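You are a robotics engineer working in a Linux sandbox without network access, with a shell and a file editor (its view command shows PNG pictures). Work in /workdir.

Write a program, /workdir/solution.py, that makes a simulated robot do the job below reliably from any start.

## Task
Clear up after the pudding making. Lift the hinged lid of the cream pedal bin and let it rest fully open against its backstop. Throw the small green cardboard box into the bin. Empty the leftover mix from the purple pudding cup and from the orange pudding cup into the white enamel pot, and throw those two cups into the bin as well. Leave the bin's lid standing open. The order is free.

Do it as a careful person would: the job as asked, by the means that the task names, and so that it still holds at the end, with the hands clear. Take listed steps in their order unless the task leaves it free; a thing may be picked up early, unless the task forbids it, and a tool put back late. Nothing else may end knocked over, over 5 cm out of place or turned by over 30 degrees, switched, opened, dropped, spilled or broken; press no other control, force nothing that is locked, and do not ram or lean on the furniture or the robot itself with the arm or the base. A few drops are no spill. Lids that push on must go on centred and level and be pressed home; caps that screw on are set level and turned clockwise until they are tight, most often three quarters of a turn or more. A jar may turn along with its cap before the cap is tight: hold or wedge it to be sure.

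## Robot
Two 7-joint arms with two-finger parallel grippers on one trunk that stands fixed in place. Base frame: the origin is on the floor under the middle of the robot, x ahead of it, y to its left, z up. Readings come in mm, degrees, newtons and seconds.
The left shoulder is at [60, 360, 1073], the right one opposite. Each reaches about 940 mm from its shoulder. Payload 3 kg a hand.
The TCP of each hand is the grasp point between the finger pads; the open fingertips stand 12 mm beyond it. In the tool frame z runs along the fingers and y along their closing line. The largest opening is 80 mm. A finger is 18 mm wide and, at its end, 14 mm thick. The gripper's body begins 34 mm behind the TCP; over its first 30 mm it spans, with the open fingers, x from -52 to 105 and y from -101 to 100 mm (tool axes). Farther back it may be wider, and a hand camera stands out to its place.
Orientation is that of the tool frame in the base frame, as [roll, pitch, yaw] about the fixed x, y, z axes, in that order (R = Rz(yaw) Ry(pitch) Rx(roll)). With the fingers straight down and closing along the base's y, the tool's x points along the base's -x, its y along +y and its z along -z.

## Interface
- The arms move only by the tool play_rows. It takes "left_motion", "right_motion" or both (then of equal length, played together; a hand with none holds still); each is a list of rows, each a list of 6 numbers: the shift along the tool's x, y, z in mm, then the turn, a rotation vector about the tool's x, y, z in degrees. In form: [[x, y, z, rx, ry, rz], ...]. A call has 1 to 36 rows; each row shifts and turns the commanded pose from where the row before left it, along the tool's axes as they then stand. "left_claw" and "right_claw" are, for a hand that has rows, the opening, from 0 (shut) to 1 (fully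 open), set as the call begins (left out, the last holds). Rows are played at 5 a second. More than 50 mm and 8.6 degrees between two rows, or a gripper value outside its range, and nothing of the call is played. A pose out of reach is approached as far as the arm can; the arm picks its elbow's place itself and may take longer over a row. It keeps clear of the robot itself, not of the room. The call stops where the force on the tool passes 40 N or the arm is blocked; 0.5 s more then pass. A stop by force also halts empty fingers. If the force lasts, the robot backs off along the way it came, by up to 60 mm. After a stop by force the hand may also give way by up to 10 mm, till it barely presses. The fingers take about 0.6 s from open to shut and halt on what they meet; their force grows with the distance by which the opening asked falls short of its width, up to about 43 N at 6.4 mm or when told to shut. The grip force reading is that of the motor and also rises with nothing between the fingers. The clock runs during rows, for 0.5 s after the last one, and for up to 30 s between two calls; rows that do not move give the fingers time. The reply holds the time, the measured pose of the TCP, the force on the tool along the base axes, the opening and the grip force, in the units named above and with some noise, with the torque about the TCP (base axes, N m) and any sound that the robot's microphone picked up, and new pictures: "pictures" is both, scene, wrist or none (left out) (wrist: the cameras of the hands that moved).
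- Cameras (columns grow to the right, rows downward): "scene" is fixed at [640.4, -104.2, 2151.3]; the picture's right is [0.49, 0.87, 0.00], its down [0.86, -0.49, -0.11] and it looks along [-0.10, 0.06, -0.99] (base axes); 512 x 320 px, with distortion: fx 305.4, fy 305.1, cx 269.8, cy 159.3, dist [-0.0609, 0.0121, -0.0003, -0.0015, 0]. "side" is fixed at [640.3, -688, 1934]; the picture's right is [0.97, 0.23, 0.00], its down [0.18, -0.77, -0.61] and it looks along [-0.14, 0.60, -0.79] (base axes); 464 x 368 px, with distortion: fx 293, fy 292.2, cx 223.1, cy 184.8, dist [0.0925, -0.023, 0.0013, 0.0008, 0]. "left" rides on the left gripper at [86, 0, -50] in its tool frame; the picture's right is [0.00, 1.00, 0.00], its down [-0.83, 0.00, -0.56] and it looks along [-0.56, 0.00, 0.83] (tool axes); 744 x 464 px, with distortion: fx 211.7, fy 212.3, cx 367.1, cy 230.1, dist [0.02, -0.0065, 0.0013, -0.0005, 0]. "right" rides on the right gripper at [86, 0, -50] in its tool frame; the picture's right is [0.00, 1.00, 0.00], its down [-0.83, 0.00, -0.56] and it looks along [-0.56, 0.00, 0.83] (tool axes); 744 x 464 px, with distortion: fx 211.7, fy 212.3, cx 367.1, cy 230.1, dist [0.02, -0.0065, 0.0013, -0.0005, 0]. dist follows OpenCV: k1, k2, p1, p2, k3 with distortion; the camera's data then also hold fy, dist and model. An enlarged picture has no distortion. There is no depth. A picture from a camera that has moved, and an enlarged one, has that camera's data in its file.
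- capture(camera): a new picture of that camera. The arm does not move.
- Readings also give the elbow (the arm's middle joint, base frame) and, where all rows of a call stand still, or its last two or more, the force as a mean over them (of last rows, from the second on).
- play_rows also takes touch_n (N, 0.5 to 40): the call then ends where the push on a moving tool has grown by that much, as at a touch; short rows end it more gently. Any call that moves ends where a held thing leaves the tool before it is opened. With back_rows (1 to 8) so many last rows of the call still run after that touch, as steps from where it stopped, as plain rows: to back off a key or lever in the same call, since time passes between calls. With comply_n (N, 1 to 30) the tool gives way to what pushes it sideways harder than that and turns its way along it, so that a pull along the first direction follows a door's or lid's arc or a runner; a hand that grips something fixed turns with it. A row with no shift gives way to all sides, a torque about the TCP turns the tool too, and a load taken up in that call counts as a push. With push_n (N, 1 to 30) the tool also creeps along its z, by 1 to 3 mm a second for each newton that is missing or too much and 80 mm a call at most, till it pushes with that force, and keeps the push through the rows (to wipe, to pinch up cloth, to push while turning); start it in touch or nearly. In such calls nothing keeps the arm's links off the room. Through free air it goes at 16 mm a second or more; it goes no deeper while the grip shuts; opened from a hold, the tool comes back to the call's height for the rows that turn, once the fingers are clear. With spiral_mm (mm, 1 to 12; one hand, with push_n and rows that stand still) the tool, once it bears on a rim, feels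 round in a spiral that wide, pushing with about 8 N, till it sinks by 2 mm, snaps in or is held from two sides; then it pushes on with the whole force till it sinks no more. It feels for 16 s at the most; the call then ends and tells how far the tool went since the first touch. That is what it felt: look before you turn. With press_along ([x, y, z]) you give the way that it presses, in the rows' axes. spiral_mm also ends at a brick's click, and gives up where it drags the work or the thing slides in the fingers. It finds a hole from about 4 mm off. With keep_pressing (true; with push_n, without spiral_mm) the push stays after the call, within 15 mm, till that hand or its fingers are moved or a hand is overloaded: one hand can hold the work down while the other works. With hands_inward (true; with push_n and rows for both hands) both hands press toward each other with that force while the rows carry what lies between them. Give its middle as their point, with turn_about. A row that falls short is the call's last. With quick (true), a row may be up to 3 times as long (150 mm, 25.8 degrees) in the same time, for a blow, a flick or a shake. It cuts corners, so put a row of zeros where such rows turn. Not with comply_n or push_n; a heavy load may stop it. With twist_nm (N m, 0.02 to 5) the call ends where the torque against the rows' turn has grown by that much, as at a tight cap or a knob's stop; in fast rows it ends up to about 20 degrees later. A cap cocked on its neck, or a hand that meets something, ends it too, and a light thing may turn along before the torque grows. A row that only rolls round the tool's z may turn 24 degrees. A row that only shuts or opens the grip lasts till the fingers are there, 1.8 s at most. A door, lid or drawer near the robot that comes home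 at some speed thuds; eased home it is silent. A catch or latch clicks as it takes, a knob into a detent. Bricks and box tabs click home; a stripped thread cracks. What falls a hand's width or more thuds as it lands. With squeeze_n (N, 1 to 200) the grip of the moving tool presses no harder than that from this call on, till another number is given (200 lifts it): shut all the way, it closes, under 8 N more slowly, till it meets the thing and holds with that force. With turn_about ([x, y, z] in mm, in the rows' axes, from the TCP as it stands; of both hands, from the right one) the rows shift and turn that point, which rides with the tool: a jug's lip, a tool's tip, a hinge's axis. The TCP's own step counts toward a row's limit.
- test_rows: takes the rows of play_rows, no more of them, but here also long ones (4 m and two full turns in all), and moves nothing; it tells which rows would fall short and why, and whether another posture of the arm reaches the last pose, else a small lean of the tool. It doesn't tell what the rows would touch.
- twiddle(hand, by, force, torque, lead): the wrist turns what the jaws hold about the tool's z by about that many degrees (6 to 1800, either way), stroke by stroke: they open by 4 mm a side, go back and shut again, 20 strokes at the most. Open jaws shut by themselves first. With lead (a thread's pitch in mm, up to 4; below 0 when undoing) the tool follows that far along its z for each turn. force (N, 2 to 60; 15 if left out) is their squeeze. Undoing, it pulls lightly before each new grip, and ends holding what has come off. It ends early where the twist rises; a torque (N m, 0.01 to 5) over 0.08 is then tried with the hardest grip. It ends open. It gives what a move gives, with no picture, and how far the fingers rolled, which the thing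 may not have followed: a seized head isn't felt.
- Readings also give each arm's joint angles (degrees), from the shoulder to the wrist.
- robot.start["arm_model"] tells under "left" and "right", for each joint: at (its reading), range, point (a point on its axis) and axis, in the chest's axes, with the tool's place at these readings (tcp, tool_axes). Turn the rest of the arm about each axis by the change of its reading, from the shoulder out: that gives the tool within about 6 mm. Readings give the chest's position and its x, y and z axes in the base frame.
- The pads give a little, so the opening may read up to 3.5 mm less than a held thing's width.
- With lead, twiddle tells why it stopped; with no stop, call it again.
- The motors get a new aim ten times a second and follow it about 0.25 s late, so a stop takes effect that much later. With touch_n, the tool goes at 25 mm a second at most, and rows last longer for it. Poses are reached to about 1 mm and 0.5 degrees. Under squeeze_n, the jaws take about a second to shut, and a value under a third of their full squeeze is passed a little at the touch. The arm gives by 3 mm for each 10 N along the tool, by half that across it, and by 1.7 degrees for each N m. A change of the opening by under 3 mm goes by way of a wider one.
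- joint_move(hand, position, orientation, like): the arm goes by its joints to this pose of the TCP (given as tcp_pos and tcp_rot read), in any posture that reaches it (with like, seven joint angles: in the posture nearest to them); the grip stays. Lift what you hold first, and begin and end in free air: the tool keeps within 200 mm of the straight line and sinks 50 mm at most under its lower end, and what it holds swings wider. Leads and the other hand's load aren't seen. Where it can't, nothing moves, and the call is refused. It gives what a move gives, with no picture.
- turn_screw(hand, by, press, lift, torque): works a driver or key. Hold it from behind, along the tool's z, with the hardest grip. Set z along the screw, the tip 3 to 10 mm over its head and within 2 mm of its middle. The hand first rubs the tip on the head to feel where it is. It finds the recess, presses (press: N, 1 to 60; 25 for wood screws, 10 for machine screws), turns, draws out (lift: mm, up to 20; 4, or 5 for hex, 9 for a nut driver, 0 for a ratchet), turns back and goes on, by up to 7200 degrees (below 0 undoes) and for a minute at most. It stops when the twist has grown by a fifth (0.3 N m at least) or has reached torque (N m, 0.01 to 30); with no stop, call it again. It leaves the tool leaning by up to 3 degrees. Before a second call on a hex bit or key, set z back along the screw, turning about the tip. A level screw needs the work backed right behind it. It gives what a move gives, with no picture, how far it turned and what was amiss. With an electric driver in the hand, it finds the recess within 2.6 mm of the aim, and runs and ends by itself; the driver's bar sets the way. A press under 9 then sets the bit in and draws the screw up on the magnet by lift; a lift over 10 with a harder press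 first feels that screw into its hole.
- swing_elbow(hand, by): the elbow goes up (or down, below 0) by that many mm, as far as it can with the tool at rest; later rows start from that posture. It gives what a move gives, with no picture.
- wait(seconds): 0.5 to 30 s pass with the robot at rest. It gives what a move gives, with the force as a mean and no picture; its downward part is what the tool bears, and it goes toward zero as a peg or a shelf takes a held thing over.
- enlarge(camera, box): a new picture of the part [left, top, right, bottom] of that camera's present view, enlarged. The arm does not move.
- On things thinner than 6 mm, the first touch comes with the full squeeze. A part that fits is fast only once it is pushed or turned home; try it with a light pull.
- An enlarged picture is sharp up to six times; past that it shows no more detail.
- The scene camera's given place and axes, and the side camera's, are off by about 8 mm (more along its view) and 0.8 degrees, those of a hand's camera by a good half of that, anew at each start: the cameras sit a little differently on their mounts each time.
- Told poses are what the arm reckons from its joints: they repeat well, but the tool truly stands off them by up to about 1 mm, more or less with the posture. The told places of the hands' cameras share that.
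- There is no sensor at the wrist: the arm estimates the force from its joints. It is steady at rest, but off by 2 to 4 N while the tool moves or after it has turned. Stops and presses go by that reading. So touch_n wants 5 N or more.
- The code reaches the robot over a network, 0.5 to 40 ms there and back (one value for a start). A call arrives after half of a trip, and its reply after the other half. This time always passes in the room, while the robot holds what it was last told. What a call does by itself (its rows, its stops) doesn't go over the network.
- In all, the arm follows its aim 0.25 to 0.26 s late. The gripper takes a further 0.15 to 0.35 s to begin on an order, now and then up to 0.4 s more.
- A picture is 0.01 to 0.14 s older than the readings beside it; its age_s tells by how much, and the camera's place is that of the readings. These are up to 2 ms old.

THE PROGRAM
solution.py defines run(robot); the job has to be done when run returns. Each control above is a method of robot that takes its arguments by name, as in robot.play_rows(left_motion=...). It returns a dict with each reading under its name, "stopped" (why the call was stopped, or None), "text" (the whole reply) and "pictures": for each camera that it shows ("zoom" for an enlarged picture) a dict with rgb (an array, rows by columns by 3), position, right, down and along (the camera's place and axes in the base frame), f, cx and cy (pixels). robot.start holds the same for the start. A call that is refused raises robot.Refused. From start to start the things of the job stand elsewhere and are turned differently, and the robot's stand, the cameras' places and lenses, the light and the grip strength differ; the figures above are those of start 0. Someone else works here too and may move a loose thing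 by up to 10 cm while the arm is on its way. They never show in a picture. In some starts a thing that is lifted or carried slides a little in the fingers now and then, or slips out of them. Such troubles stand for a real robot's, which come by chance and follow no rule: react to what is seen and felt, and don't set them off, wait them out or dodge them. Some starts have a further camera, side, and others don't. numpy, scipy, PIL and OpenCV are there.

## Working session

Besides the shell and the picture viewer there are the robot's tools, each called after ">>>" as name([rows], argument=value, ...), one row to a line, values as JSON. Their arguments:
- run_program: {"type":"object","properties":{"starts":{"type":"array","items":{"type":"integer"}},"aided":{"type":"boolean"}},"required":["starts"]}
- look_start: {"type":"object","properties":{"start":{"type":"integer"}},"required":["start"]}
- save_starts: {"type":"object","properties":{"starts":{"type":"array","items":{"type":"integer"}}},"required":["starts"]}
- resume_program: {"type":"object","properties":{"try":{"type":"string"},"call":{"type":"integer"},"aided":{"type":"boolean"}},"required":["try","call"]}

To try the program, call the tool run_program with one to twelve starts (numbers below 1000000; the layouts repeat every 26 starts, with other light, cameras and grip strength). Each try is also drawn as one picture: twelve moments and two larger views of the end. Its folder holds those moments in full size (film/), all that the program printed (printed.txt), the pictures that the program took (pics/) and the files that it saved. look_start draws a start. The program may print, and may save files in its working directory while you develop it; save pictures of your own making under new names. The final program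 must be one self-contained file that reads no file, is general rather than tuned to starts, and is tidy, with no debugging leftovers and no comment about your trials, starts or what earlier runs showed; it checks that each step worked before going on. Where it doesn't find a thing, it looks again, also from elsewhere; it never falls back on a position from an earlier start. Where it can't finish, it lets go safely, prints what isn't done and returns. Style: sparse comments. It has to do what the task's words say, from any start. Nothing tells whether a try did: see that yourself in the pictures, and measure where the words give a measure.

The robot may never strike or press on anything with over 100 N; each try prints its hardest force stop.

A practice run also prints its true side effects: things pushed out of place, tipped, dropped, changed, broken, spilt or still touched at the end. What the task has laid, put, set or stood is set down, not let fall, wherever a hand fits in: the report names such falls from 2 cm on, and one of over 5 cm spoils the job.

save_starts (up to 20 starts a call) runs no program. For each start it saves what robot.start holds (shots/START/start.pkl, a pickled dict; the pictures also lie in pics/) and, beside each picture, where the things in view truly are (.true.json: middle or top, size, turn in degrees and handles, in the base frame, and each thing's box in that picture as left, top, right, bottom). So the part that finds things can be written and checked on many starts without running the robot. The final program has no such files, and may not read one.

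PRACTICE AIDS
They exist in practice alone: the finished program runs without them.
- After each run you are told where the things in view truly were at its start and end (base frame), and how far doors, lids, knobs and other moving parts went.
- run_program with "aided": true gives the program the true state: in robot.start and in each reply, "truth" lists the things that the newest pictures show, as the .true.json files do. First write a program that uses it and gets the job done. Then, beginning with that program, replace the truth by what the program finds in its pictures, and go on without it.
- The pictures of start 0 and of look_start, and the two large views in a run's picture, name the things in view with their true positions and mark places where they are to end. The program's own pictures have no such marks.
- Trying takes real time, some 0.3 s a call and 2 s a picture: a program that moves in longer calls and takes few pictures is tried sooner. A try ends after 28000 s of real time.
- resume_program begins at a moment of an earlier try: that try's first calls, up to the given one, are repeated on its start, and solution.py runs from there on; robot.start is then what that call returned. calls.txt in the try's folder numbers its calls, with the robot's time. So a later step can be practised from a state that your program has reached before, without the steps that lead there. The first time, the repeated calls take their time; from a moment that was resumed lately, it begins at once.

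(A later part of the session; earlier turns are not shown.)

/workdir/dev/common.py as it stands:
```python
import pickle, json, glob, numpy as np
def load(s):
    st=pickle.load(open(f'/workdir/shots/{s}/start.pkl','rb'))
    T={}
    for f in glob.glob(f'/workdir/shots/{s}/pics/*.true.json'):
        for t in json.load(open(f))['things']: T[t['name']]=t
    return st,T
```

View /tmp/a.png

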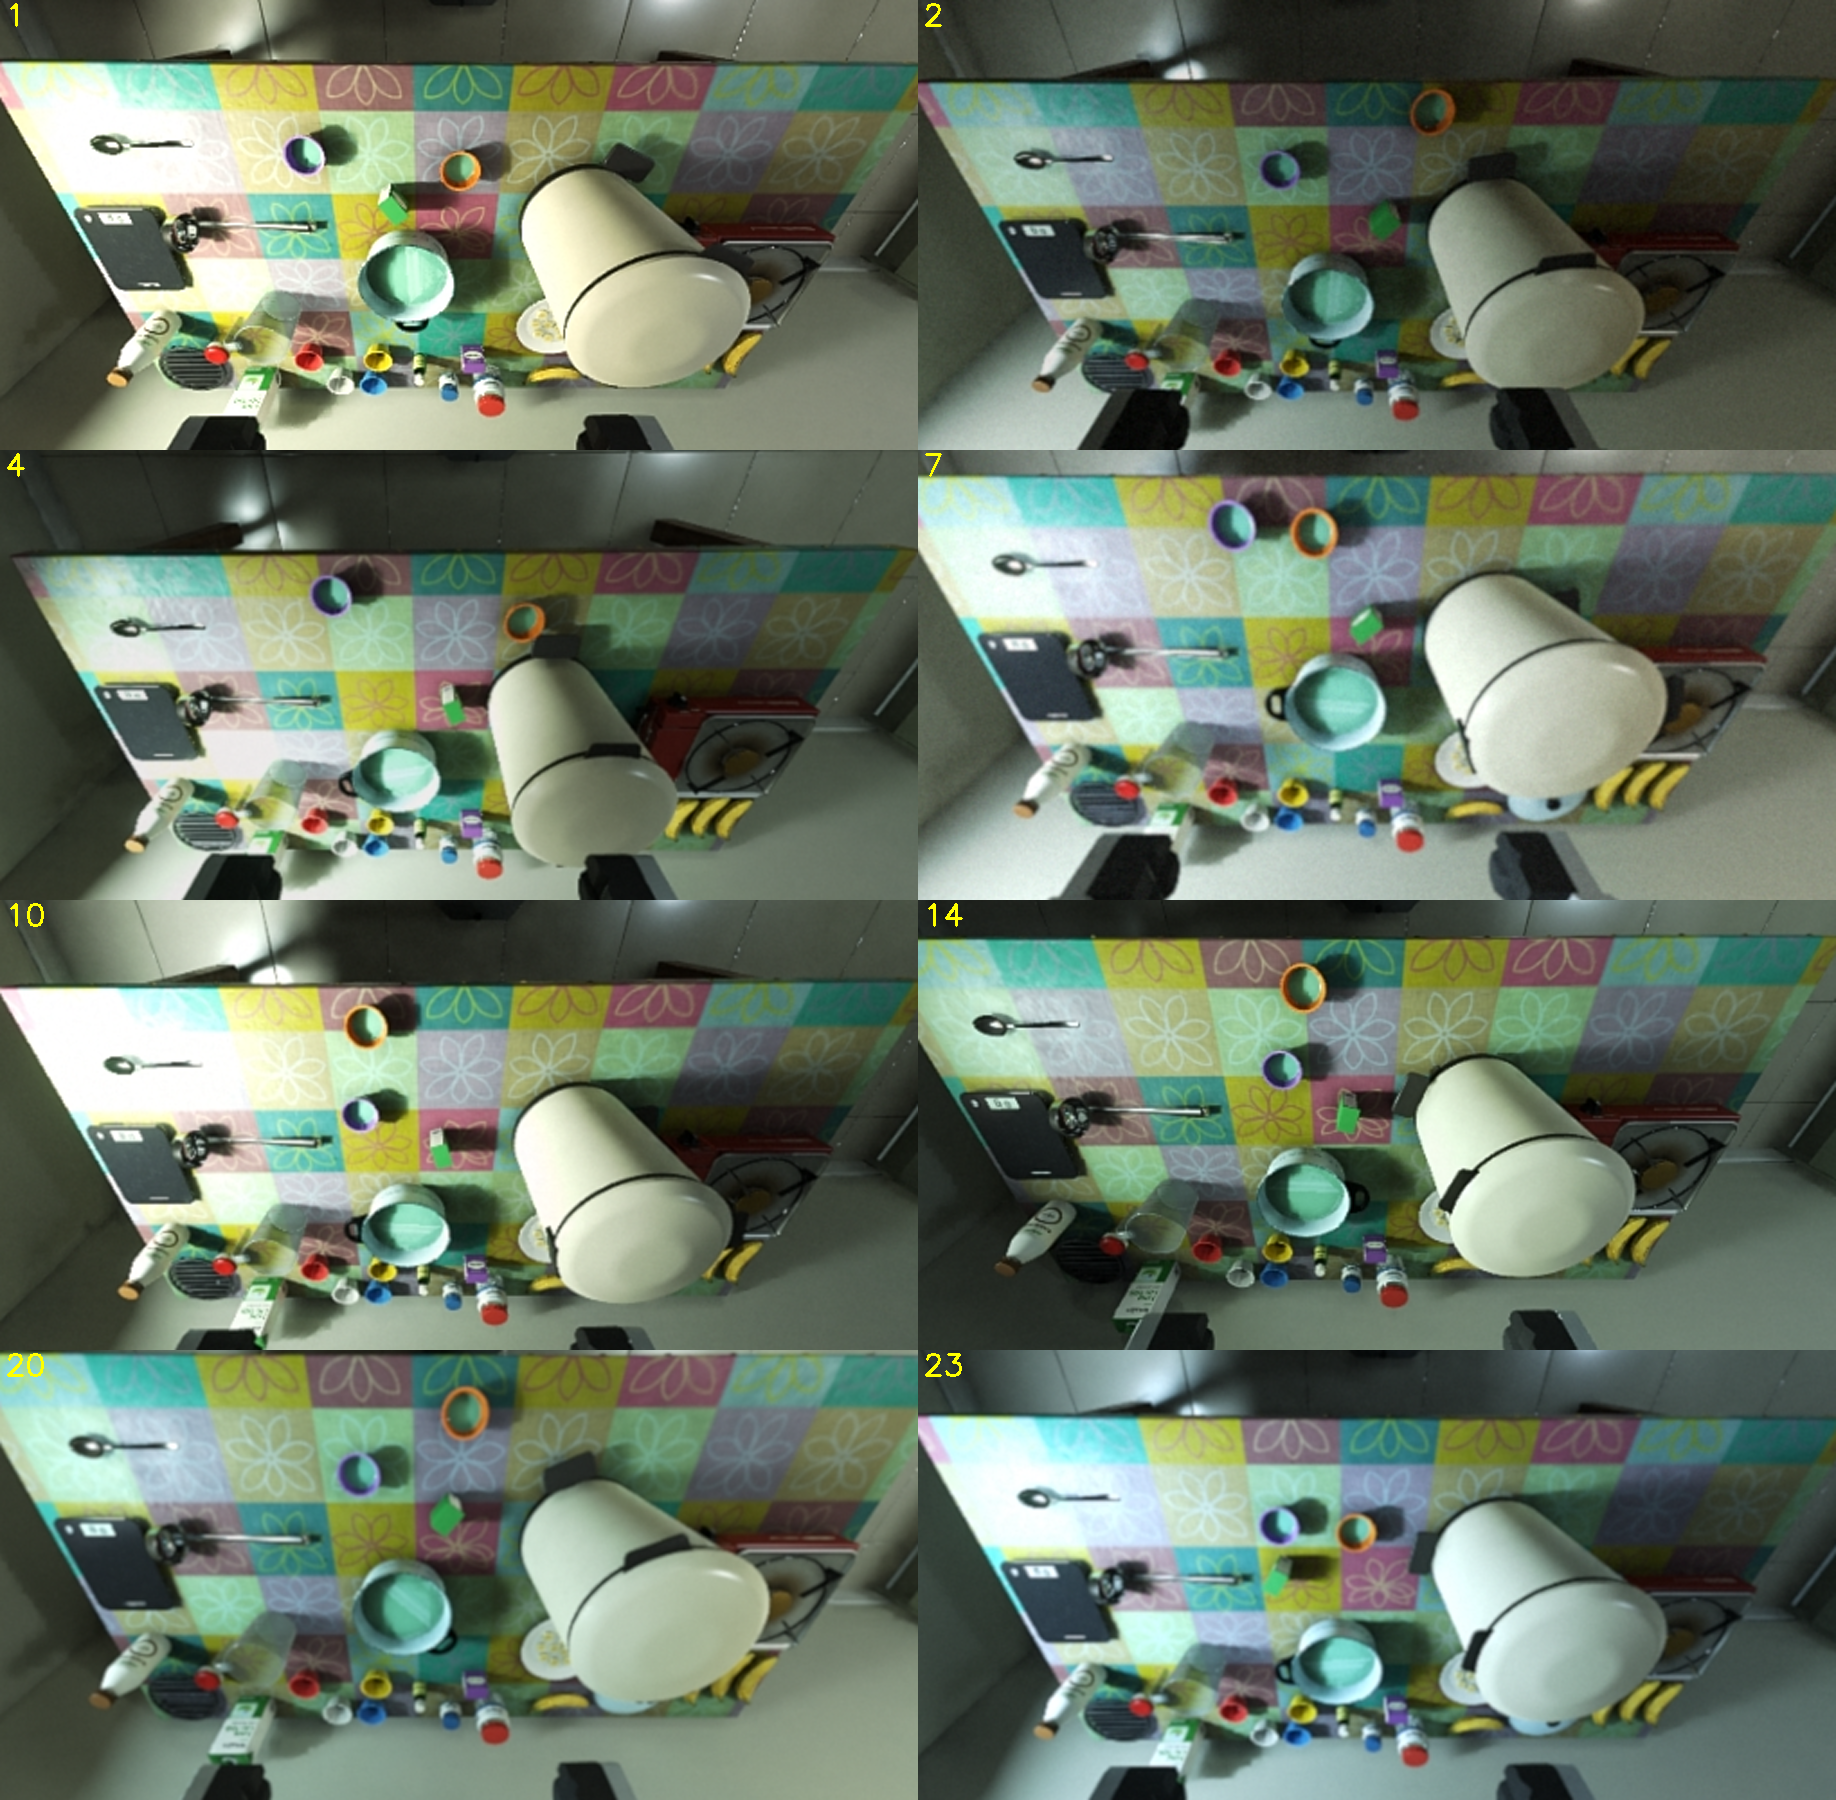

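```bash
cd /workdir; cat > dev/mini.py <<'E'
import numpy as np, cv2, pickle
from scipy.spatial.transform import Rotation as Rot
def pose(r,h): return np.array(r[h+'_tcp_pos']), Rot.from_euler('xyz',r[h+'_tcp_rot'],degrees=True).as_matrix()
def frame(z,x):
    z=np.array(z,float);z/=np.linalg.norm(z);x=np.array(x,float);x-=z*(x@z);x/=np.linalg.norm(x)
    return np.column_stack([x,np.cross(z,x),z])
def rows(p,R,p1,R1,step=45,ang=8):
    rv=Rot.from_matrix(R.T@R1).as_rotvec()
    n=int(max(1,np.ceil(np.linalg.norm(p1-p)/step),np.ceil(np.degrees(np.linalg.norm(rv))/ang)))
    out=[]
    for i in range(n):
        Ri=R@Rot.from_rotvec(rv*i/n).as_matrix()
        out.append([*map(float,Ri.T@(p1-p)/n),*map(float,np.degrees(rv/n))])
    return out
def proj(c,P):
    d=np.array(P,float)-c['position']
    z=d@c['along']
    return np.array([c['cx']+c['f']*(d@c['right'])/z,c['cy']+c['f']*(d@c['down'])/z]),z
def zoom(robot,cam,c,P,rad):
    u,z=proj(c,P); h=rad*c['f']/z
    H,W=c['rgb'].shape[:2]
    r=robot.enlarge(camera=cam,box=[int(max(0,u[0]-h)),int(max(0,u[1]-h)),int(min(W,u[0]+h)),int(min(H,u[1]+h))])
    return r
E
cat dev/mini.py > solution.py; cat >> solution.py <<'E'
def run(robot):
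    r=robot.start
    T={t['name']:t for t in r['truth']}
    print([a for a in dir(robot) if not a.startswith('_')])
    for cam in ['side','right']:
        c=r['pictures'][cam]
        for P,rad in [(T['orange pudding cup']['centre'],90),(T['pedal bin lid']['centre'],200)]:
            z=zoom(robot,cam,c,P,rad); print(z['text'],{k:(v if k!='rgb' else v.shape) for k,v in z['pictures']['zoom'].items()}, list(z))
    def go(h,p1,R1,**k):
        nonlocal r
        p,R=pose(r,h)
        rw=rows(p,R,np.array(p1,float),R1)
        print(robot.test_rows(**{h+'_motion':rw}))
        r=robot.play_rows(**{h+'_motion':rw},**k); print(r['text'])
    c=np.array(T['purple pudding cup']['centre'])
    go('right',[350,-330,1150],frame([0,0,-1],[-1,0,0]),pictures='wrist')
    go('right',c+[0,0,120],frame([0,0,-1],[-1,0,0]),pictures='wrist')
    zoom(robot,'right',r['pictures']['right'],c,60)
    go('right',c+[-130,0,0],frame([0,0,-1],[-1,0,0]) ,pictures='wrist') if 0 else None
    go('right',c+[-170,0,120],frame([0.5,0,-1],[-1,0,0]))
    go('right',c+[-170,0,10],frame([0.5,0,-1],[-1,0,0]),pictures='both')
    zoom(robot,'right',r['pictures']['right'],c,60)
    zoom(robot,'right',r['pictures']['right'],T['enamel pot']['centre'],200)
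    zoom(robot,'right',r['pictures']['right'],T['empty agar box']['centre'],100)
    h=np.array(T['pedal bin lid']['handles'][0])
    go('left',[300,150,1180],frame([0.8,0,-1],[-1,0,0]),pictures='both')
    zoom(robot,'left',r['pictures']['left'],h,70)
    c2=robot.capture(camera='side')['pictures']['side']
    zoom(robot,'side',c2,r['left_tcp_pos'],200)
    zoom(robot,'side',c2,r['right_tcp_pos'],200)
E
```

```text
(no output)
```

>>> run_program(starts=[0], aided=true)

```text
start 0: the program ran to its end; ended at 13 s after 22 calls; force stops 0; side effects: none; picture: runs/003_start0/film.png
truly, at the start (base frame, mm): pedal bin lid middle [625.0, 166.0, 1123.0], turned to -0.0 degrees (shut 0.0, open 94.0); empty agar box middle [634.0, -64.0, 797.0], turned -65.0 degrees; pedal bin middle [626.0, 167.0, 932.0], turned -56.0 degrees; purple pudding cup middle [494.0, -436.0, 783.0], turned 91.0 degrees; enamel pot middle [806.0, -232.0, 806.0], turned -94.0 degrees; orange pudding cup middle [469.0, -226.0, 783.0], turned 19.0 degrees
truly, at the end (base frame, mm): pedal bin lid middle [625.0, 166.0, 1123.0], turned to -0.0 degrees (shut 0.0, open 94.0); empty agar box middle [634.0, -64.0, 797.0], turned -65.0 degrees; pedal bin middle [626.0, 167.0, 932.0], turned -56.0 degrees; purple pudding cup middle [494.0, -436.0, 783.0], turned 91.0 degrees; enamel pot middle [806.0, -232.0, 806.0], turned -94.0 degrees; orange pudding cup middle [469.0, -226.0, 783.0], turned 19.0 degrees; spoon middle [450.0, -670.0, 769.0], turned -90.0 degrees; ladle middle [625.0, -517.0, 802.0], turned -101.0 degrees; pedal middle [501.0, 84.0, 799.0], turned to -0.0 degrees (shut 0.0, open 6.0)
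truly, parts that move: pedal bin lid turns from 0 (shut) to 94 (open) degrees: -0 at the start, -0 to -0 on the way, -0 at the end; agar box flap turns from 0 (shut) to 150 (open) degrees: -0 at the start, -0 to -0 on the way, -0 at the end; kitchen scale tare button slides from 0 (shut) to 2 (open) mm: -0 at the start, -0 to -0 on the way, -0 at the end; pedal turns from 0 (shut) to 6 (open) degrees: -0 at the start, -0 to -0 on the way, -0 at the end
inger_gap: 80.0
right_grip_force: 0.0
right_joint angles: [-95.2, -32.4, 104.8, 172.0, 140.2, 36.2, -121.3]
right_elbow: [155.8, -181.0, 1329.0]
right joints allow a turn about the tool's z of: [280.0, -100.0]
chest position: [-0.0, -0.1, 1073.2]
chest axes: [[1.0, 0.0, 0.0002], [0.0, 1.0, 0.0001], [-0.0002, -0.0001, 1.0]]
{'stopped': None, 'text': 'every row is in reach', 'every row is in reach': '', 'truth': [{'name': 'pedal bin lid', 'centre': [625.0, 166.0, 1123.0], 'handles': [[512.0, 91.0, 1111.0]], 'moves': 'turns', 'axis': [-0.55, 0.83, 0.0], 'pivot': [730.0, 236.0, 1109.0], 'now': -0.0, 'shut_open': [0.0, 94.0]}, {'name': 'empty agar box', 'centre': [634.0, -64.0, 797.0], 'size': [56.0, 30.0, 75.0], 'yaw': -65.0, 'tilt': 0, 'foot_top_z': [760.0, 835.0]}, {'name': 'pedal bin', 'centre': [626.0, 167.0, 932.0], 'size': [250.0, 250.0, 345.0], 'yaw': -56.0, 'tilt': 0, 'foot_top_z': [760.0, 1105.0]}, {'name': 'purple pudding cup', 'centre': [494.0, -436.0, 783.0], 'size': [78.0, 78.0, 47.0], 'yaw': 91.0, 'tilt': 0, 'foot_top_z': [760.0, 807.0]}, {'name': 'enamel pot', 'centre': [806.0, -232.0, 806.0], 'size': [258.0, 210.0, 92.0], 'yaw': -94.0, 'tilt': 0, 'foot_top_z': [760.0, 852.0]}, {'name': 'orange pudding cup', 'centre': [469.0, -226.0, 783.0], 'size': [78.0, 78.0, 47.0], 'yaw': 19.0, 'tilt': 0, 'foot_top_z': [760.0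, 807.0]}, {'name': 'spoon', 'centre': [450.0, -670.0, 769.0], 'size': [189.0, 39.0, 18.0], 'yaw': -90.0, 'tilt': 0, 'foot_top_z': [760.0, 778.0], 'handles': [[450.0, -644.0, 768.0]]}, {'name': 'ladle', 'centre': [625.0, -517.0, 802.0], 'size': [126.0, 81.0, 299.0], 'yaw': -101.0, 'tilt': 81, 'foot_top_z': [715.0, 889.0], 'handles': [[626.0, -459.0, 777.0]]}], 'pictures': {}}
clock: 12.7
left_tcp_pos: [300.0, 149.9, 1180.4]
left_tcp_rot: [180.0, 38.6, -179.8]
left_wrist_force: [2.7, 0.1, 1.4]
left_wrist_torque: [0.07, 0.36, -0.07]
left_finger_gap: 80.0
left_grip_force: 0.0
left_joint angles: [29.8, -66.2, 20.0, 161.9, -8.7, 53.7, 46.5]
left_elbow: [-177.9, 463.9, 1272.0]
right_tcp_pos: [323.0, -436.9, 792.7]
right_tcp_rot: [-179.7, 26.3, -179.6]
right_wrist_force: [1.9, 0.3, 1.3]
right_wrist_torque: [-0.15, 0.34, -0.04]
right_finger_gap: 80.0
right_grip_force: 0.0
right_joint angles: [-95.5, -32.5, 105.1, 171.9, 139.8, 36.2, -120.9]
right_elbow: [157.0, -181.0, 1328.0]
left joints allow a turn about the tool's z of: [300.0, -120.0]
chest position: [0.2, -0.1, 1073.2]
chest axes: [[1.0, 0.0, 0.0], [0.0, 1.0, 0.0003], [0.0, -0.0003, 1.0]]
```

```bash
cd /workdir/runs/003_start0; ls . pics film; cat calls.txt | cut -c1-200; cut -c1-420 printed.txt | grep -v -E "^(left_|chest)" | head -90
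```

```text
.:
calls.txt
film
film.png
pics
printed.txt
solution.py

film:
00_0s.png
01_0s.png
02_9s.png
03_9s.png
04_9s.png
05_11s.png
06_11s.png
07_13s.png
08_13s.png
09_13s.png
10_13s.png
11_13s.png

pics:
000_left.json
000_left.png
000_right.json
000_right.png
000_scene.json
000_scene.png
000_side.json
000_side.png
001_zoom.json
001_zoom.png
002_zoom.json
002_zoom.png
003_zoom.json
003_zoom.png
004_zoom.json
004_zoom.png
006_right.json
006_right.png
008_right.json
008_right.png
009_zoom.json
009_zoom.png
014_right.json
014_right.png
014_scene.json
014_scene.png
015_zoom.json
015_zoom.png
016_zoom.json
016_zoom.png
017_zoom.json
017_zoom.png
019_left.json
019_left.png
019_scene.json
019_scene.png
020_zoom.json
020_zoom.png
021_side.json
021_side.png
022_zoom.json
022_zoom.png
023_zoom.json
023_zoom.png
1 0.1 s enlarge
2 0.1 s enlarge
3 0.1 s enlarge
4 0.1 s enlarge
5 0.1 s test_rows
6 2.5 s play_rows
7 2.5 s test_rows
8 4.5 s play_rows
9 4.5 s enlarge
10 4.6 s test_rows
11 9.1 s play_rows
12 9.1 s test_rows
13 10.6 s play_rows
14 10.7 s enlarge
15 10.7 s enlarge
16 10.7 s enlarge
17 10.7 s test_rows
18 12.7 s play_rows
19 12.7 s enlarge
20 12.7 s capture
21 12.8 s enlarge
22 12.8 s enlarge
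['Refused', 'start']
8.63 times; it has an f, cx and cy of its own {'position': array([ 640.3, -688. , 1934. ]), 'right': array([0.9728, 0.2318, 0.    ]), 'down': array([ 0.1833, -0.7692, -0.6121]), 'along': array([-0.1419,  0.5955, -0.7907]), 'f': 2529.7, 'cx': 361.5, 'cy': -467.0, 'age_s': 0.051, 'rgb': (374, 464, 3)} ['stopped', 'text', '8.63 times; it has an f, cx and cy of its own', 'truth', 'pictures']
3.68 times; it has an f, cx and cy of its own {'position': array([ 640.3, -688. , 1934. ]), 'right': array([0.9728, 0.2318, 0.    ]), 'down': array([ 0.1833, -0.7692, -0.6121]), 'along': array([-0.1419,  0.5955, -0.7907]), 'f': 1078.8, 'cx': 64.8, 'cy': 339.8, 'age_s': 0.028, 'rgb': (374, 464, 3)} ['stopped', 'text', '3.68 times; it has an f, cx and cy of its own', 'truth', 'pictures']
9.46 times; it has an f, cx and cy of its own {'position': array([ 201.3, -171.8, 1530.7]), 'right': array([ 7.e-04,  1.e+00, -0.e+00]), 'down': array([ 8.258e-01, -5.000e-04,  5.640e-01]), 'along': array([ 5.640e-01, -4.000e-04, -8.258e-01]), 'f': 2002.5, 'cx': 514.4, 'cy': 754.9, 'age_s': 0.036, 'rgb': (462, 744, 3)} ['stopped', 'text', '9.46 times; it has an f, cx and cy of its own', 'truth', 'pictures']
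3.17 times; it has an f, cx and cy of its own {'position': array([ 201.3, -171.8, 1530.8]), 'right': array([ 7.e-04,  1.e+00, -0.e+00]), 'down': array([ 8.257e-01, -5.000e-04,  5.640e-01]), 'along': array([ 5.640e-01, -4.000e-04, -8.257e-01]), 'f': 671.1, 'cx': -17.1, 'cy': 95.1, 'age_s': 0.023, 'rgb': (462, 744, 3)} ['stopped', 'text', '3.17 times; it has an f, cx and cy of its own', 'truth', 'pictures']
{'stopped': None, 'text': 'every row is in reach', 'every row is in reach': '', 'truth': [{'name': 'pedal bin lid', 'centre': [625.0, 166.0, 1123.0], 'handles': [[512.0, 91.0, 1111.0]], 'moves': 'turns', 'axis': [-0.55, 0.83, 0.0], 'pivot': [730.0, 236.0, 1109.0], 'now': -0.0, 'shut_open': [0.0, 94.0]}, {'name': 'empty agar box', 'centre': [634.0, -64.0, 797.0], 'size': [56.0, 30.0, 75.0], 'yaw': -65.0, 'tilt': 0, 'f
clock: 2.5
right_tcp_pos: [349.8, -330.9, 1150.4]
right_tcp_rot: [179.9, -0.1, 180.0]
right_wrist_force: [0.8, 0.6, 0.7]
right_wrist_torque: [0.0, 0.07, 0.0]
right_finger_gap: 80.0
right_grip_force: 0.1
right_joint angles: [24.3, -51.5, -13.6, 149.2, -10.6, 81.8, 17.3]
right_elbow: [-112.0, -459.1, 1332.2]
right joints allow a turn about the tool's z of: [180.0, -280.0]
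{'stopped': None, 'text': 'every row is in reach', 'every row is in reach': '', 'truth': [{'name': 'pedal bin lid', 'centre': [625.0, 166.0, 1123.0], 'handles': [[512.0, 91.0, 1111.0]], 'moves': 'turns', 'axis': [-0.55, 0.83, 0.0], 'pivot': [730.0, 236.0, 1109.0], 'now': -0.0, 'shut_open': [0.0, 94.0]}, {'name': 'empty agar box', 'centre': [634.0, -64.0, 797.0], 'size': [56.0, 30.0, 75.0], 'yaw': -65.0, 'tilt': 0, 'f
clock: 4.5
right_tcp_pos: [495.4, -435.6, 903.0]
right_tcp_rot: [-180.0, 0.0, 180.0]
right_wrist_force: [1.3, 0.2, -1.1]
right_wrist_torque: [-0.02, 0.0, 0.11]
right_finger_gap: 80.0
right_grip_force: 0.0
right_joint angles: [28.2, -1.0, -38.2, 148.4, -1.0, 32.4, -9.1]
right_elbow: [137.0, -377.0, 1390.0]
right joints allow a turn about the tool's z of: [120.0, -200.0]
{'stopped': None, 'text': 'right hand would fall short: row 4 (row 4: joint 4 at its end (1 is at the shoulder); short by 44.0 mm and 7.0 degrees; another posture of the arm reaches the last pose)', 'right hand would fall short': 'row 4 (row 4: joint 4 at its end (1 is at the shoulder); short by 44.0 mm and 7.0 degrees; another posture of the arm reaches the last pose)', 'truth': [{'name': 'pedal bin lid', 'centre': 
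clock: 9.1
right_tcp_pos: [368.1, -436.8, 900.9]
right_tcp_rot: [179.9, 19.9, 179.9]
right_wrist_force: [1.4, 0.0, 0.7]
right_wrist_torque: [0.06, 0.19, -0.06]
right_finger_gap: 80.0
right_grip_force: 0.1
right_joint angles: [-64.8, -50.9, 71.9, 173.7, 91.5, 44.6, -73.3]
right_elbow: [33.9, -118.9, 1291.9]
right hand out of reach, approached as far as the arm can: row 4 (row 4: joint 4 at its end (1 is at the shoulder); short by 44.0 mm and 7.0 degrees)
right joints allow a turn about the tool's z of: [190.0, -130.0]
{'stopped': None, 'text': 'every row is in reach', 'every row is in reach': '', 'truth': [{'name': 'pedal bin lid', 'centre': [625.0, 166.0, 1123.0], 'handles': [[512.0, 91.0, 1111.0]], 'moves': 'turns', 'axis': [-0.55, 0.83, 0.0], 'pivot': [730.0, 236.0, 1109.0], 'now': -0.0, 'shut_open': [0.0, 94.0]}, {'name': 'empty agar box', 'centre': [634.0, -64.0, 797.0], 'size': [56.0, 30.0, 75.0], 'yaw': -65.0, 'tilt': 0, 'f
clock: 10.6
right_tcp_pos: [322.6, -437.3, 793.6]
right_tcp_rot: [-179.5, 26.6, -179.6]
right_wrist_force: [1.1, -0.7, 0.0]
right_wrist_torque: [0.1, 0.09, 0.1]
right_finger_gap: 80.0
right_grip_force: 0.0
right_joint angles: [-95.2, -32.4, 104.8, 172.0, 140.2, 36.2, -121.3]
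right_elbow: [155.8, -181.0, 1329.0]
right joints allow a turn about the tool's z of: [280.0, -100.0]
{'stopped': None, 'text': 'every row is in reach', 'every row is in reach': '', 'truth': [{'name': 'pedal bin lid', 'centre': [625.0, 166.0, 1123.0], 'handles': [[512.0, 91.0, 1111.0]], 'moves': 'turns', 'axis': [-0.55, 0.83, 0.0], 'pivot': [730.0, 236.0, 1109.0], 'now': -0.0, 'shut_open': [0.0, 94.0]}, {'name': 'empty agar box', 'centre': [634.0, -64.0, 797.0], 'size': [56.0, 30.0, 75.0], 'yaw': -65.0, 'tilt': 0, 'f
clock: 12.7
right_tcp_pos: [323.0, -436.9, 792.7]
right_tcp_rot: [-179.7, 26.3, -179.6]
right_wrist_force: [1.9, 0.3, 1.3]
right_wrist_torque: [-0.15, 0.34, -0.04]
right_finger_gap: 80.0
right_grip_force: 0.0
right_joint angles: [-95.5, -32.5, 105.1, 171.9, 139.8, 36.2, -120.9]
right_elbow: [157.0, -181.0, 1328.0]
left joints allow a turn about the tool's z of: [300.0, -120.0]
```

View /workdir/runs/003_start0/film.png

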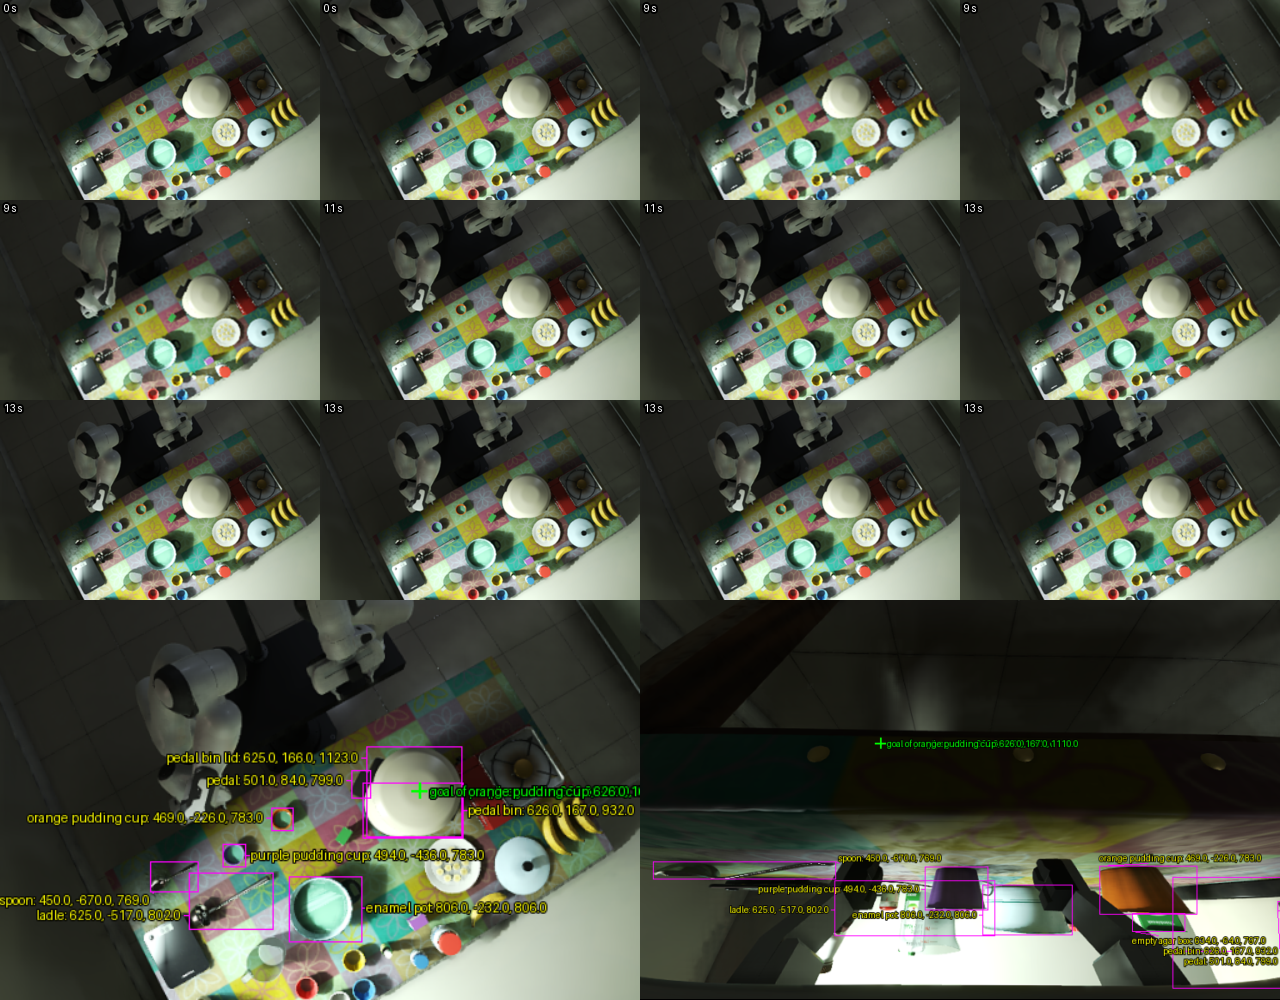

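```bash
cd /workdir; cat > dev/mont.py <<'E'
import sys,cv2,numpy as np,os
def mont(files,out,cols=2,w=744,h=464):
    ims=[]
    for f in files:
        im=cv2.imread(f) if isinstance(f,str) else f
        s=min(w/im.shape[1],h/im.shape[0])
        im=cv2.resize(im,None,fx=s,fy=s,interpolation=cv2.INTER_AREA if s<1 else cv2.INTER_CUBIC)[:h,:w]
        c=np.zeros((h,w,3),np.uint8);c[:im.shape[0],:im.shape[1]]=im
        if isinstance(f,str): cv2.putText(c,os.path.basename(f),(4,16),0,.5,(0,255,255),1)
        ims.append(c)
    while len(ims)%cols: ims.append(np.zeros((h,w,3),np.uint8))
    cv2.imwrite(out,np.vstack([np.hstack(ims[i:i+cols]) for i in range(0,len(ims),cols)]))
if __name__=='__main__':
    cols=int(sys.argv[1]);w=int(sys.argv[2])
    mont(sys.argv[3:],'/tmp/a.png',cols,w,int(w*464/744))
E
cd runs/003_start0/pics; python3 /workdir/dev/mont.py 3 620 001_zoom.png 002_zoom.png 004_zoom.png 008_right.png 009_zoom.png 014_right.png 015_zoom.png 016_zoom.png 019_left.png 020_zoom.png 022_zoom.png 023_zoom.png
```

```text
(no output)
```

View /tmp/a.png

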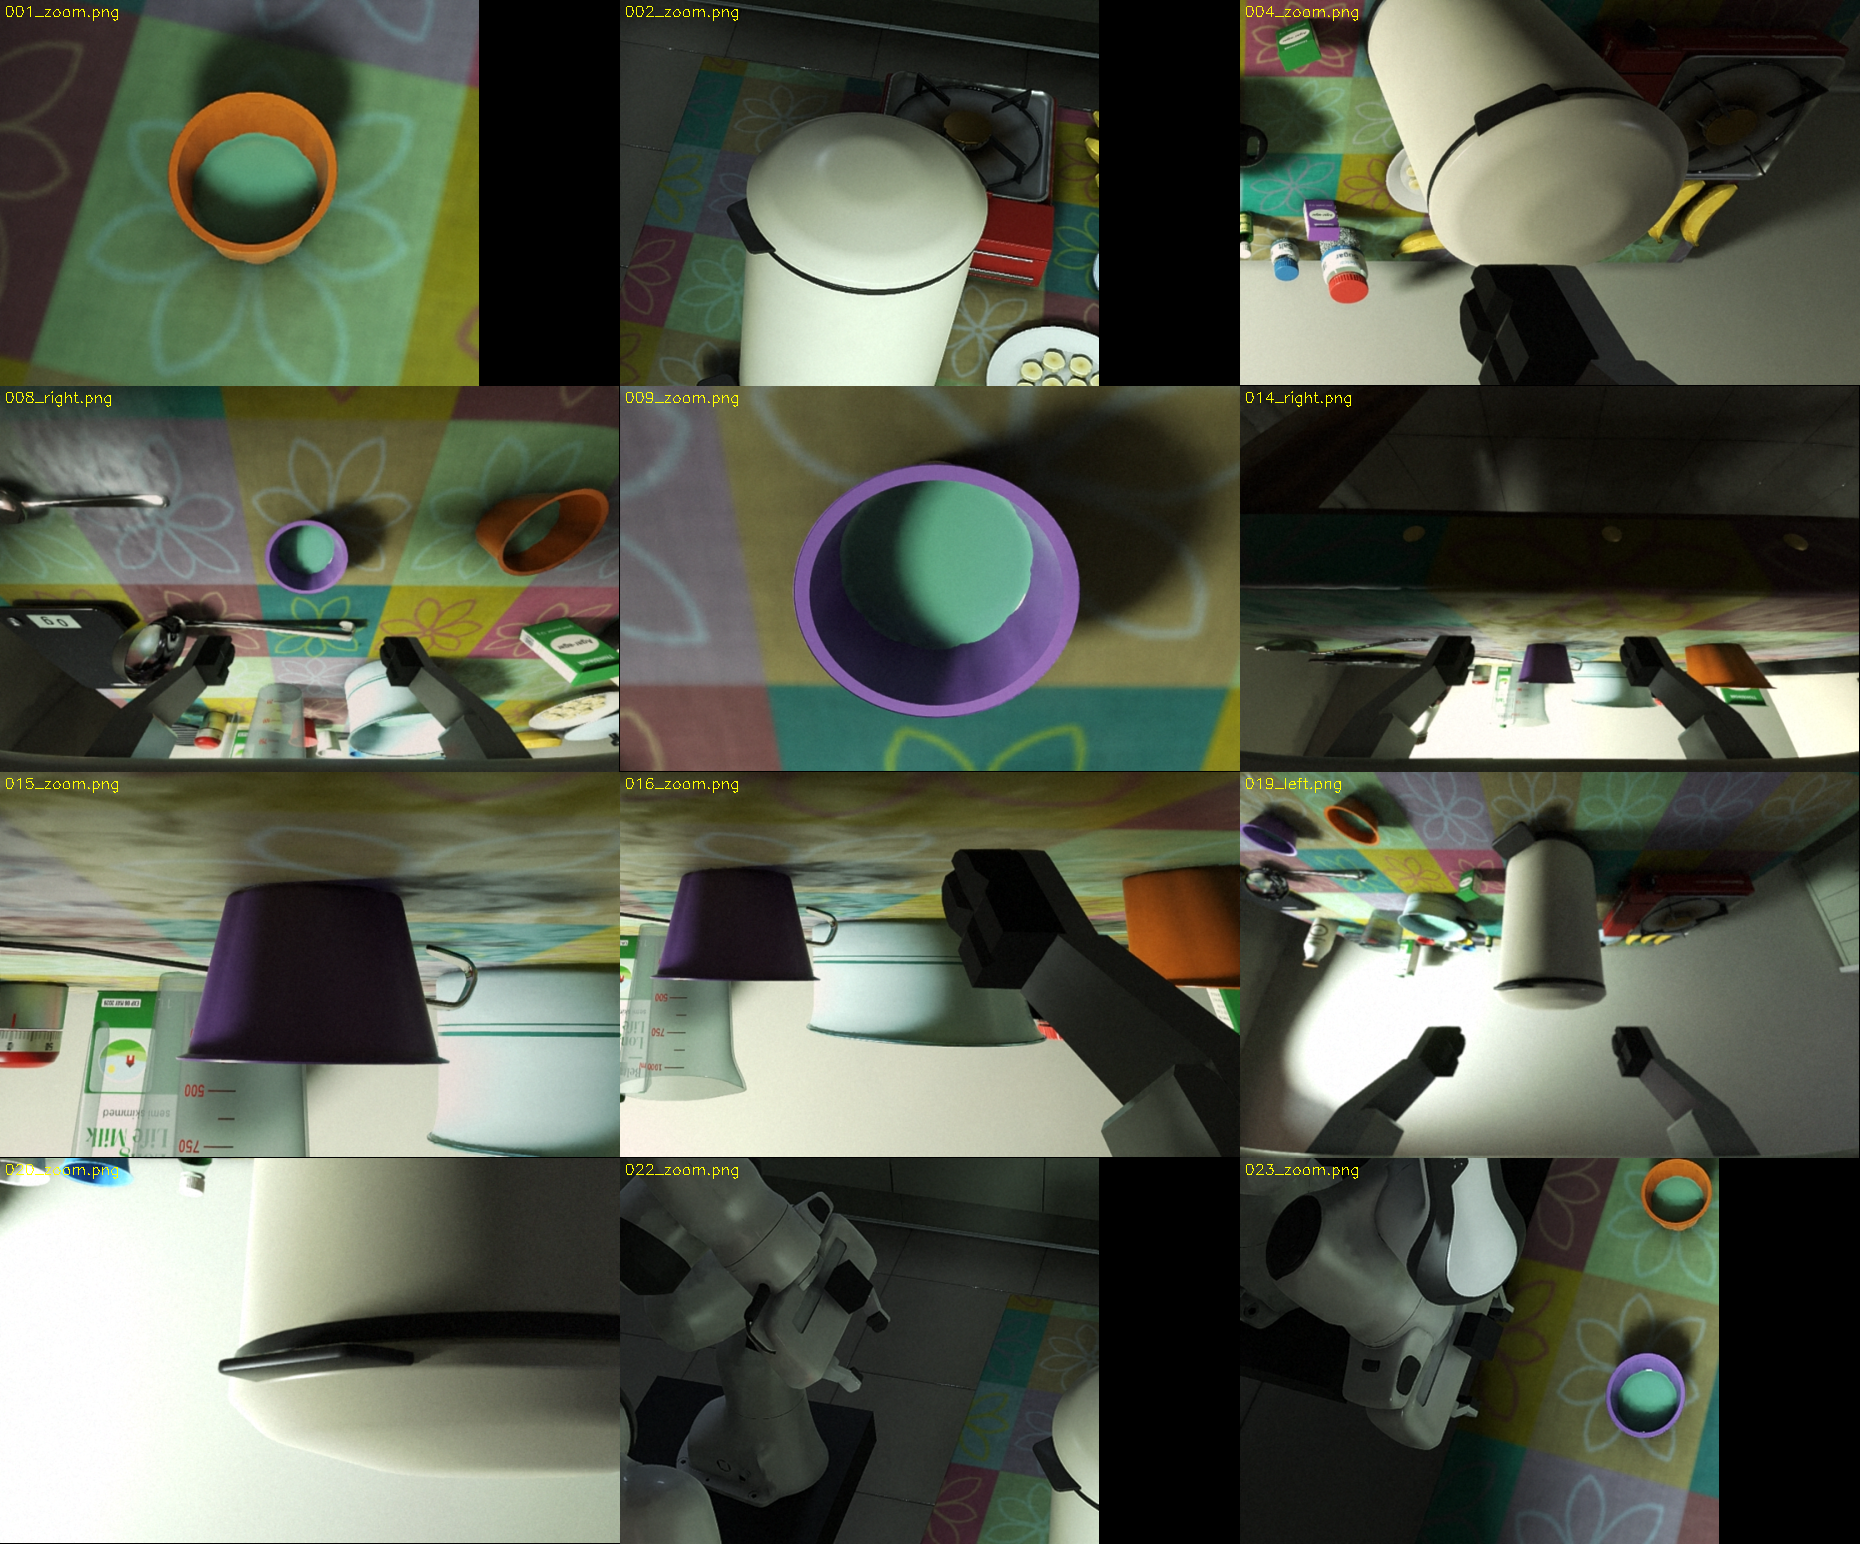

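```bash
cd /workdir/dev; cat > kin0.py <<'E'
import numpy as np
from scipy.spatial.transform import Rotation as Rot
class Kin:
    def __init__(s,m,chest=(0,0,1073.)):
        s.at=np.radians(m['at']);s.lo,s.hi=np.radians(m['range']).T
        s.pt=np.array(m['point'])+chest;a=np.array(m['axis']);s.ax=a/np.linalg.norm(a,axis=1)[:,None]
        s.tcp=np.array(m['tcp'])+chest;s.R0=np.array(m['tool_axes']).T
        s.K=np.array([np.cross(np.eye(3),a) for a in s.ax]);s.K2=s.K@s.K
    def fk(s,q):
        n=len(q);R=np.tile(np.eye(3),(n,1,1));t=np.zeros((n,3));P=[];A=[]
        for j in range(7):
            p=R@s.pt[j]+t;P.append(p);A.append(R@s.ax[j])
            d=(q[:,j]-s.at[j])[:,None,None]
            R=R@(np.eye(3)+np.sin(d)*s.K[j]+(1-np.cos(d))*s.K2[j]);t=p-R@s.pt[j]
        return R@s.tcp+t,R@s.R0,np.stack(P,1),np.stack(A,1)
    def jac(s,q):
        p,R,P,A=s.fk(q)
        return p,R,np.concatenate([np.cross(A,p[:,None]-P)/1000,A*.3],2).transpose(0,2,1)
    def ik(s,q,p1,R1,it=5):
        for _ in range(it):
            p,R,J=s.jac(q)
            e=np.concatenate([(p1-p)/1000,.3*Rot.from_matrix(R1@R.transpose(0,2,1)).as_rotvec()],1)
            q=q+(J.transpose(0,2,1)@np.linalg.solve(J@J.transpose(0,2,1)+1e-5*np.eye(6),e[...,None]))[...,0]
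        return q
E
python3 -c "
from common import *; from kin0 import *; from mini import *
st,T=load(0);k=Kin(st['arm_model']['right'])
Q=np.radians([[29.8, -24.3, 5.2, 78.1, 2.6, 126.1, 36.1],[24.3, -51.5, -13.6, 149.2, -10.6, 81.8, 17.3],[28.2, -1.0, -38.2, 148.4, -1.0, 32.4, -9.1],[-64.8, -50.9, 71.9, 173.7, 91.5, 44.6, -73.3],[-95.2, -32.4, 104.8, 172.0, 140.2, 36.2, -121.3]])
p,R,_,_=k.fk(Q);print(p)
for i in range(4):
    q=Q[i:i+1];rv=Rot.from_matrix(R[i].T@R[i+1]).as_rotvec()
    for t in np.linspace(0,1,30): q=k.ik(q,p[i]+t*(p[i+1]-p[i]),R[i]@Rot.from_rotvec(rv*t).as_matrix())
    print(np.degrees(q).round(1),np.degrees(Q[i+1]))
k=Kin(st['arm_model']['left'])
Q=np.radians([[27.1, -11.5, 13.7, 65.8, 3.3, 125.3, 42.5],[29.8, -66.2, 20.0, 161.9, -8.7, 53.7, 46.5]]);p,R,_,_=k.fk(Q);print(p);i=0
q=Q[i:i+1];rv=Rot.from_matrix(R[i].T@R[i+1]).as_rotvec()
for t in np.linspace(0,1,30): q=k.ik(q,p[i]+t*(p[i+1]-p[i]),R[i]@Rot.from_rotvec(rv*t).as_matrix())
print(np.degrees(q).round(1),np.degrees(Q[i+1]))
"
```

```text
[[ 288.88632099 -172.00940093 1480.60227046]
 [ 349.96079906 -330.69409323 1149.69463445]
 [ 494.91022327 -435.53892296  903.09573659]
 [ 368.11959013 -437.18043931  901.38430024]
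 [ 323.33682796 -437.16224984  793.84248267]]
[[ 24.5 -51.5 -13.8 149.2 -10.7  81.8  17.4]] [ 24.3 -51.5 -13.6 149.2 -10.6  81.8  17.3]
[[ 29.4  -1.  -39.4 148.4  -1.1  32.4  -9.1]] [ 28.2  -1.  -38.2 148.4  -1.   32.4  -9.1]
[[-1.000e-01 -2.360e+01 -3.070e+01  1.805e+02 -3.450e+01  3.200e+00
   3.900e+00]] [-64.8 -50.9  71.9 173.7  91.5  44.6 -73.3]
[[ -86.9  -47.3  107.5  174.5  139.6   46.8 -105.9]] [ -95.2  -32.4  104.8  172.   140.2   36.2 -121.3]
[[ 322.72315212   93.20215455 1480.93730047]
 [ 299.78478233  149.76419396 1180.5615492 ]]
[[ 30.1 -66.1  19.7 161.9  -9.1  53.7  46.8]] [ 29.8 -66.2  20.  161.9  -8.7  53.7  46.5]
```

```bash
cd /workdir; cat >> dev/mini.py <<'E'
class Bot:
    def __init__(s,robot):
        s.robot=robot;s.r=robot.start;s.cmd={h:pose(s.r,h) for h in('left','right')};s.T={t['name']:t for t in s.r.get('truth',[])};s.pics=dict(s.r['pictures'])
    def upd(s,r):
        s.r=r;s.T.update({t['name']:t for t in r.get('truth',[])});s.pics.update(r['pictures'])
    def go(s,h,p1=None,R1=None,claw=None,step=45,ang=8,hold=0,**k):
        p,R=s.cmd[h]
        p1=p if p1 is None else np.array(p1,float);R1=R if R1 is None else R1
        rw=rows(p,R,p1,R1,step,ang)+[[0]*6]*hold
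        if claw is not None:k[h+'_claw']=claw
        for i in range(0,len(rw),36): s.upd(s.robot.play_rows(**{h+'_motion':rw[i:i+36]},**k))
        s.cmd[h]=(p1,R1) if not s.r['stopped'] and 'out of reach' not in s.r['text'] else pose(s.r,h)
        s.say(h)
    def say(s,h):
        r=s.r
        ex=[l for l in r['text'].split('\n') if not l.startswith(('left_','right_','chest','clock')) and 'joints allow' not in l]
        print(r['clock'],r[h+'_tcp_pos'],'F',r[h+'_wrist_force'],'gap',r[h+'_finger_gap'],r[h+'_grip_force'],'q',np.round(r[h+'_joint angles']).astype(int).tolist(),ex or '')
    def thing(s,n):
        t=s.T[n];print('   ',n,t['centre'],t.get('tilt'),t.get('yaw'),t.get('now'),{k:v for k,v in t.items() if k not in('name','centre','size','yaw','tilt','foot_top_z','box','handles','moves','axis','pivot','now','shut_open')} or '')
    def zoom(s,cam,P,rad):
        if cam in('left','right'):
            p,R=pose(s.r,cam);c=dict(s.pics[cam]);c['position']=p+R@[86,0,-50];c['right']=R@[0,1,0];c['down']=R@[-.8257,0,-.564];c['along']=R@[-.564,0,.8257]
        else:c=s.pics[cam]
        return zoom(s.robot,cam,c,P,rad)
def rot(ax,deg): return Rot.from_rotvec(np.radians(deg)*np.array(ax,float)/np.linalg.norm(ax)).as_matrix()
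E
cat dev/mini.py > solution.py; cat >> solution.py <<'E'
def run(robot):
    b=Bot(robot);n='orange pudding cup'
    c=np.array(b.T[n]['centre']);c[2]=807
    D=frame([0,0,-1],[-1,0,0])
    b.go('right',[430,-230,1150],D)
    b.go('right',c+[0,0,30],D,hold=2)
    b.go('right',2*c+[0,0,60]-np.array(b.r['right_tcp_pos']),D,hold=2)
    off=b.cmd['right'][0]-c-[0,0,30]
    for d in (-3,3,8,13,19,26):
        b.go('right',c+off+[0,0,-d],D,step=8,hold=1)
        b.go('right',claw=0,squeeze_n=10,hold=6,pictures='wrist');b.thing(n)
        if d in(3,13,26): b.zoom('right',c,60)
        b.go('right',claw=1,hold=4)
    b.go('right',c+[0,0,40],D,step=10,pictures='wrist');b.thing(n)
    n='purple pudding cup'
    for d in (3,10,18):
        c=np.array(b.T[n]['centre']);c[2]=807
        R=rot([1,0,0],11)@D
        p=c+[0,-35.5,0]+R[:,2]*d
        b.go('right',p-R[:,2]*50,R,claw=.4)
        b.go('right',p,R,step=15,hold=1)
        b.go('right',claw=0,squeeze_n=30,hold=7,pictures='wrist');b.thing(n)
        b.go('right',p+[0,0,30],R,step=10,pictures='wrist');b.thing(n)
        b.zoom('right',c+[0,0,20],60)
        b.go('right',p+[0,0,1],R,step=10)
        b.go('right',claw=.4,hold=4)
        b.go('right',p-R[:,2]*50,R,pictures='wrist');b.thing(n)
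    print('\n'*3000)
E
```

```text
(no output)
```

>>> run_program(starts=[0], aided=true)

```text
start 0: the program ran to its end; ended at 76 s after 49 calls; force stops 0; side effects: none; picture: runs/004_start0/film.png
truly, at the start (base frame, mm): pedal bin lid middle [625.0, 166.0, 1123.0], turned to -0.0 degrees (shut 0.0, open 94.0); empty agar box middle [634.0, -64.0, 797.0], turned -65.0 degrees; pedal bin middle [626.0, 167.0, 932.0], turned -56.0 degrees; purple pudding cup middle [494.0, -436.0, 783.0], turned 91.0 degrees; enamel pot middle [806.0, -232.0, 806.0], turned -94.0 degrees; orange pudding cup middle [469.0, -226.0, 783.0], turned 19.0 degrees
truly, at the end (base frame, mm): pedal bin lid middle [625.0, 166.0, 1123.0], turned to -0.0 degrees (shut 0.0, open 94.0); empty agar box middle [634.0, -64.0, 797.0], turned -65.0 degrees; pedal bin middle [626.0, 167.0, 932.0], turned -56.0 degrees; purple pudding cup middle [495.0, -446.0, 783.0], turned 90.0 degrees; enamel pot middle [806.0, -232.0, 806.0], turned -94.0 degrees; orange pudding cup middle [469.0, -226.0, 783.0], turned 19.0 degrees; ladle middle [625.0, -517.0, 802.0], turned -101.0 degrees; spoon middle [450.0, -670.0, 769.0], turned -90.0 degrees; kitchen scale middle [690.0, -785.0, 769.0], turned -90.0 degrees; measuring jug middle [862.0, -505.0, 832.0], turned -80.0 degrees; agar box flap middle [631.0, -65.0, 835.0], turned to -0.0 degrees (shut 0.0, open 150.0)
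truly, parts that move: pedal bin lid turns from 0 (shut) to 94 (open) degrees: -0 at the start, -0 to -0 on the way, -0 at the end; agar box flap turns from 0 (shut) to 150 (open) degrees: -0 at the start, -0 to -0 on the way, -0 at the end; pedal turns from 0 (shut) to 6 (open) degrees: -0 at the start, -0 to -0 on the way, -0 at the end
```

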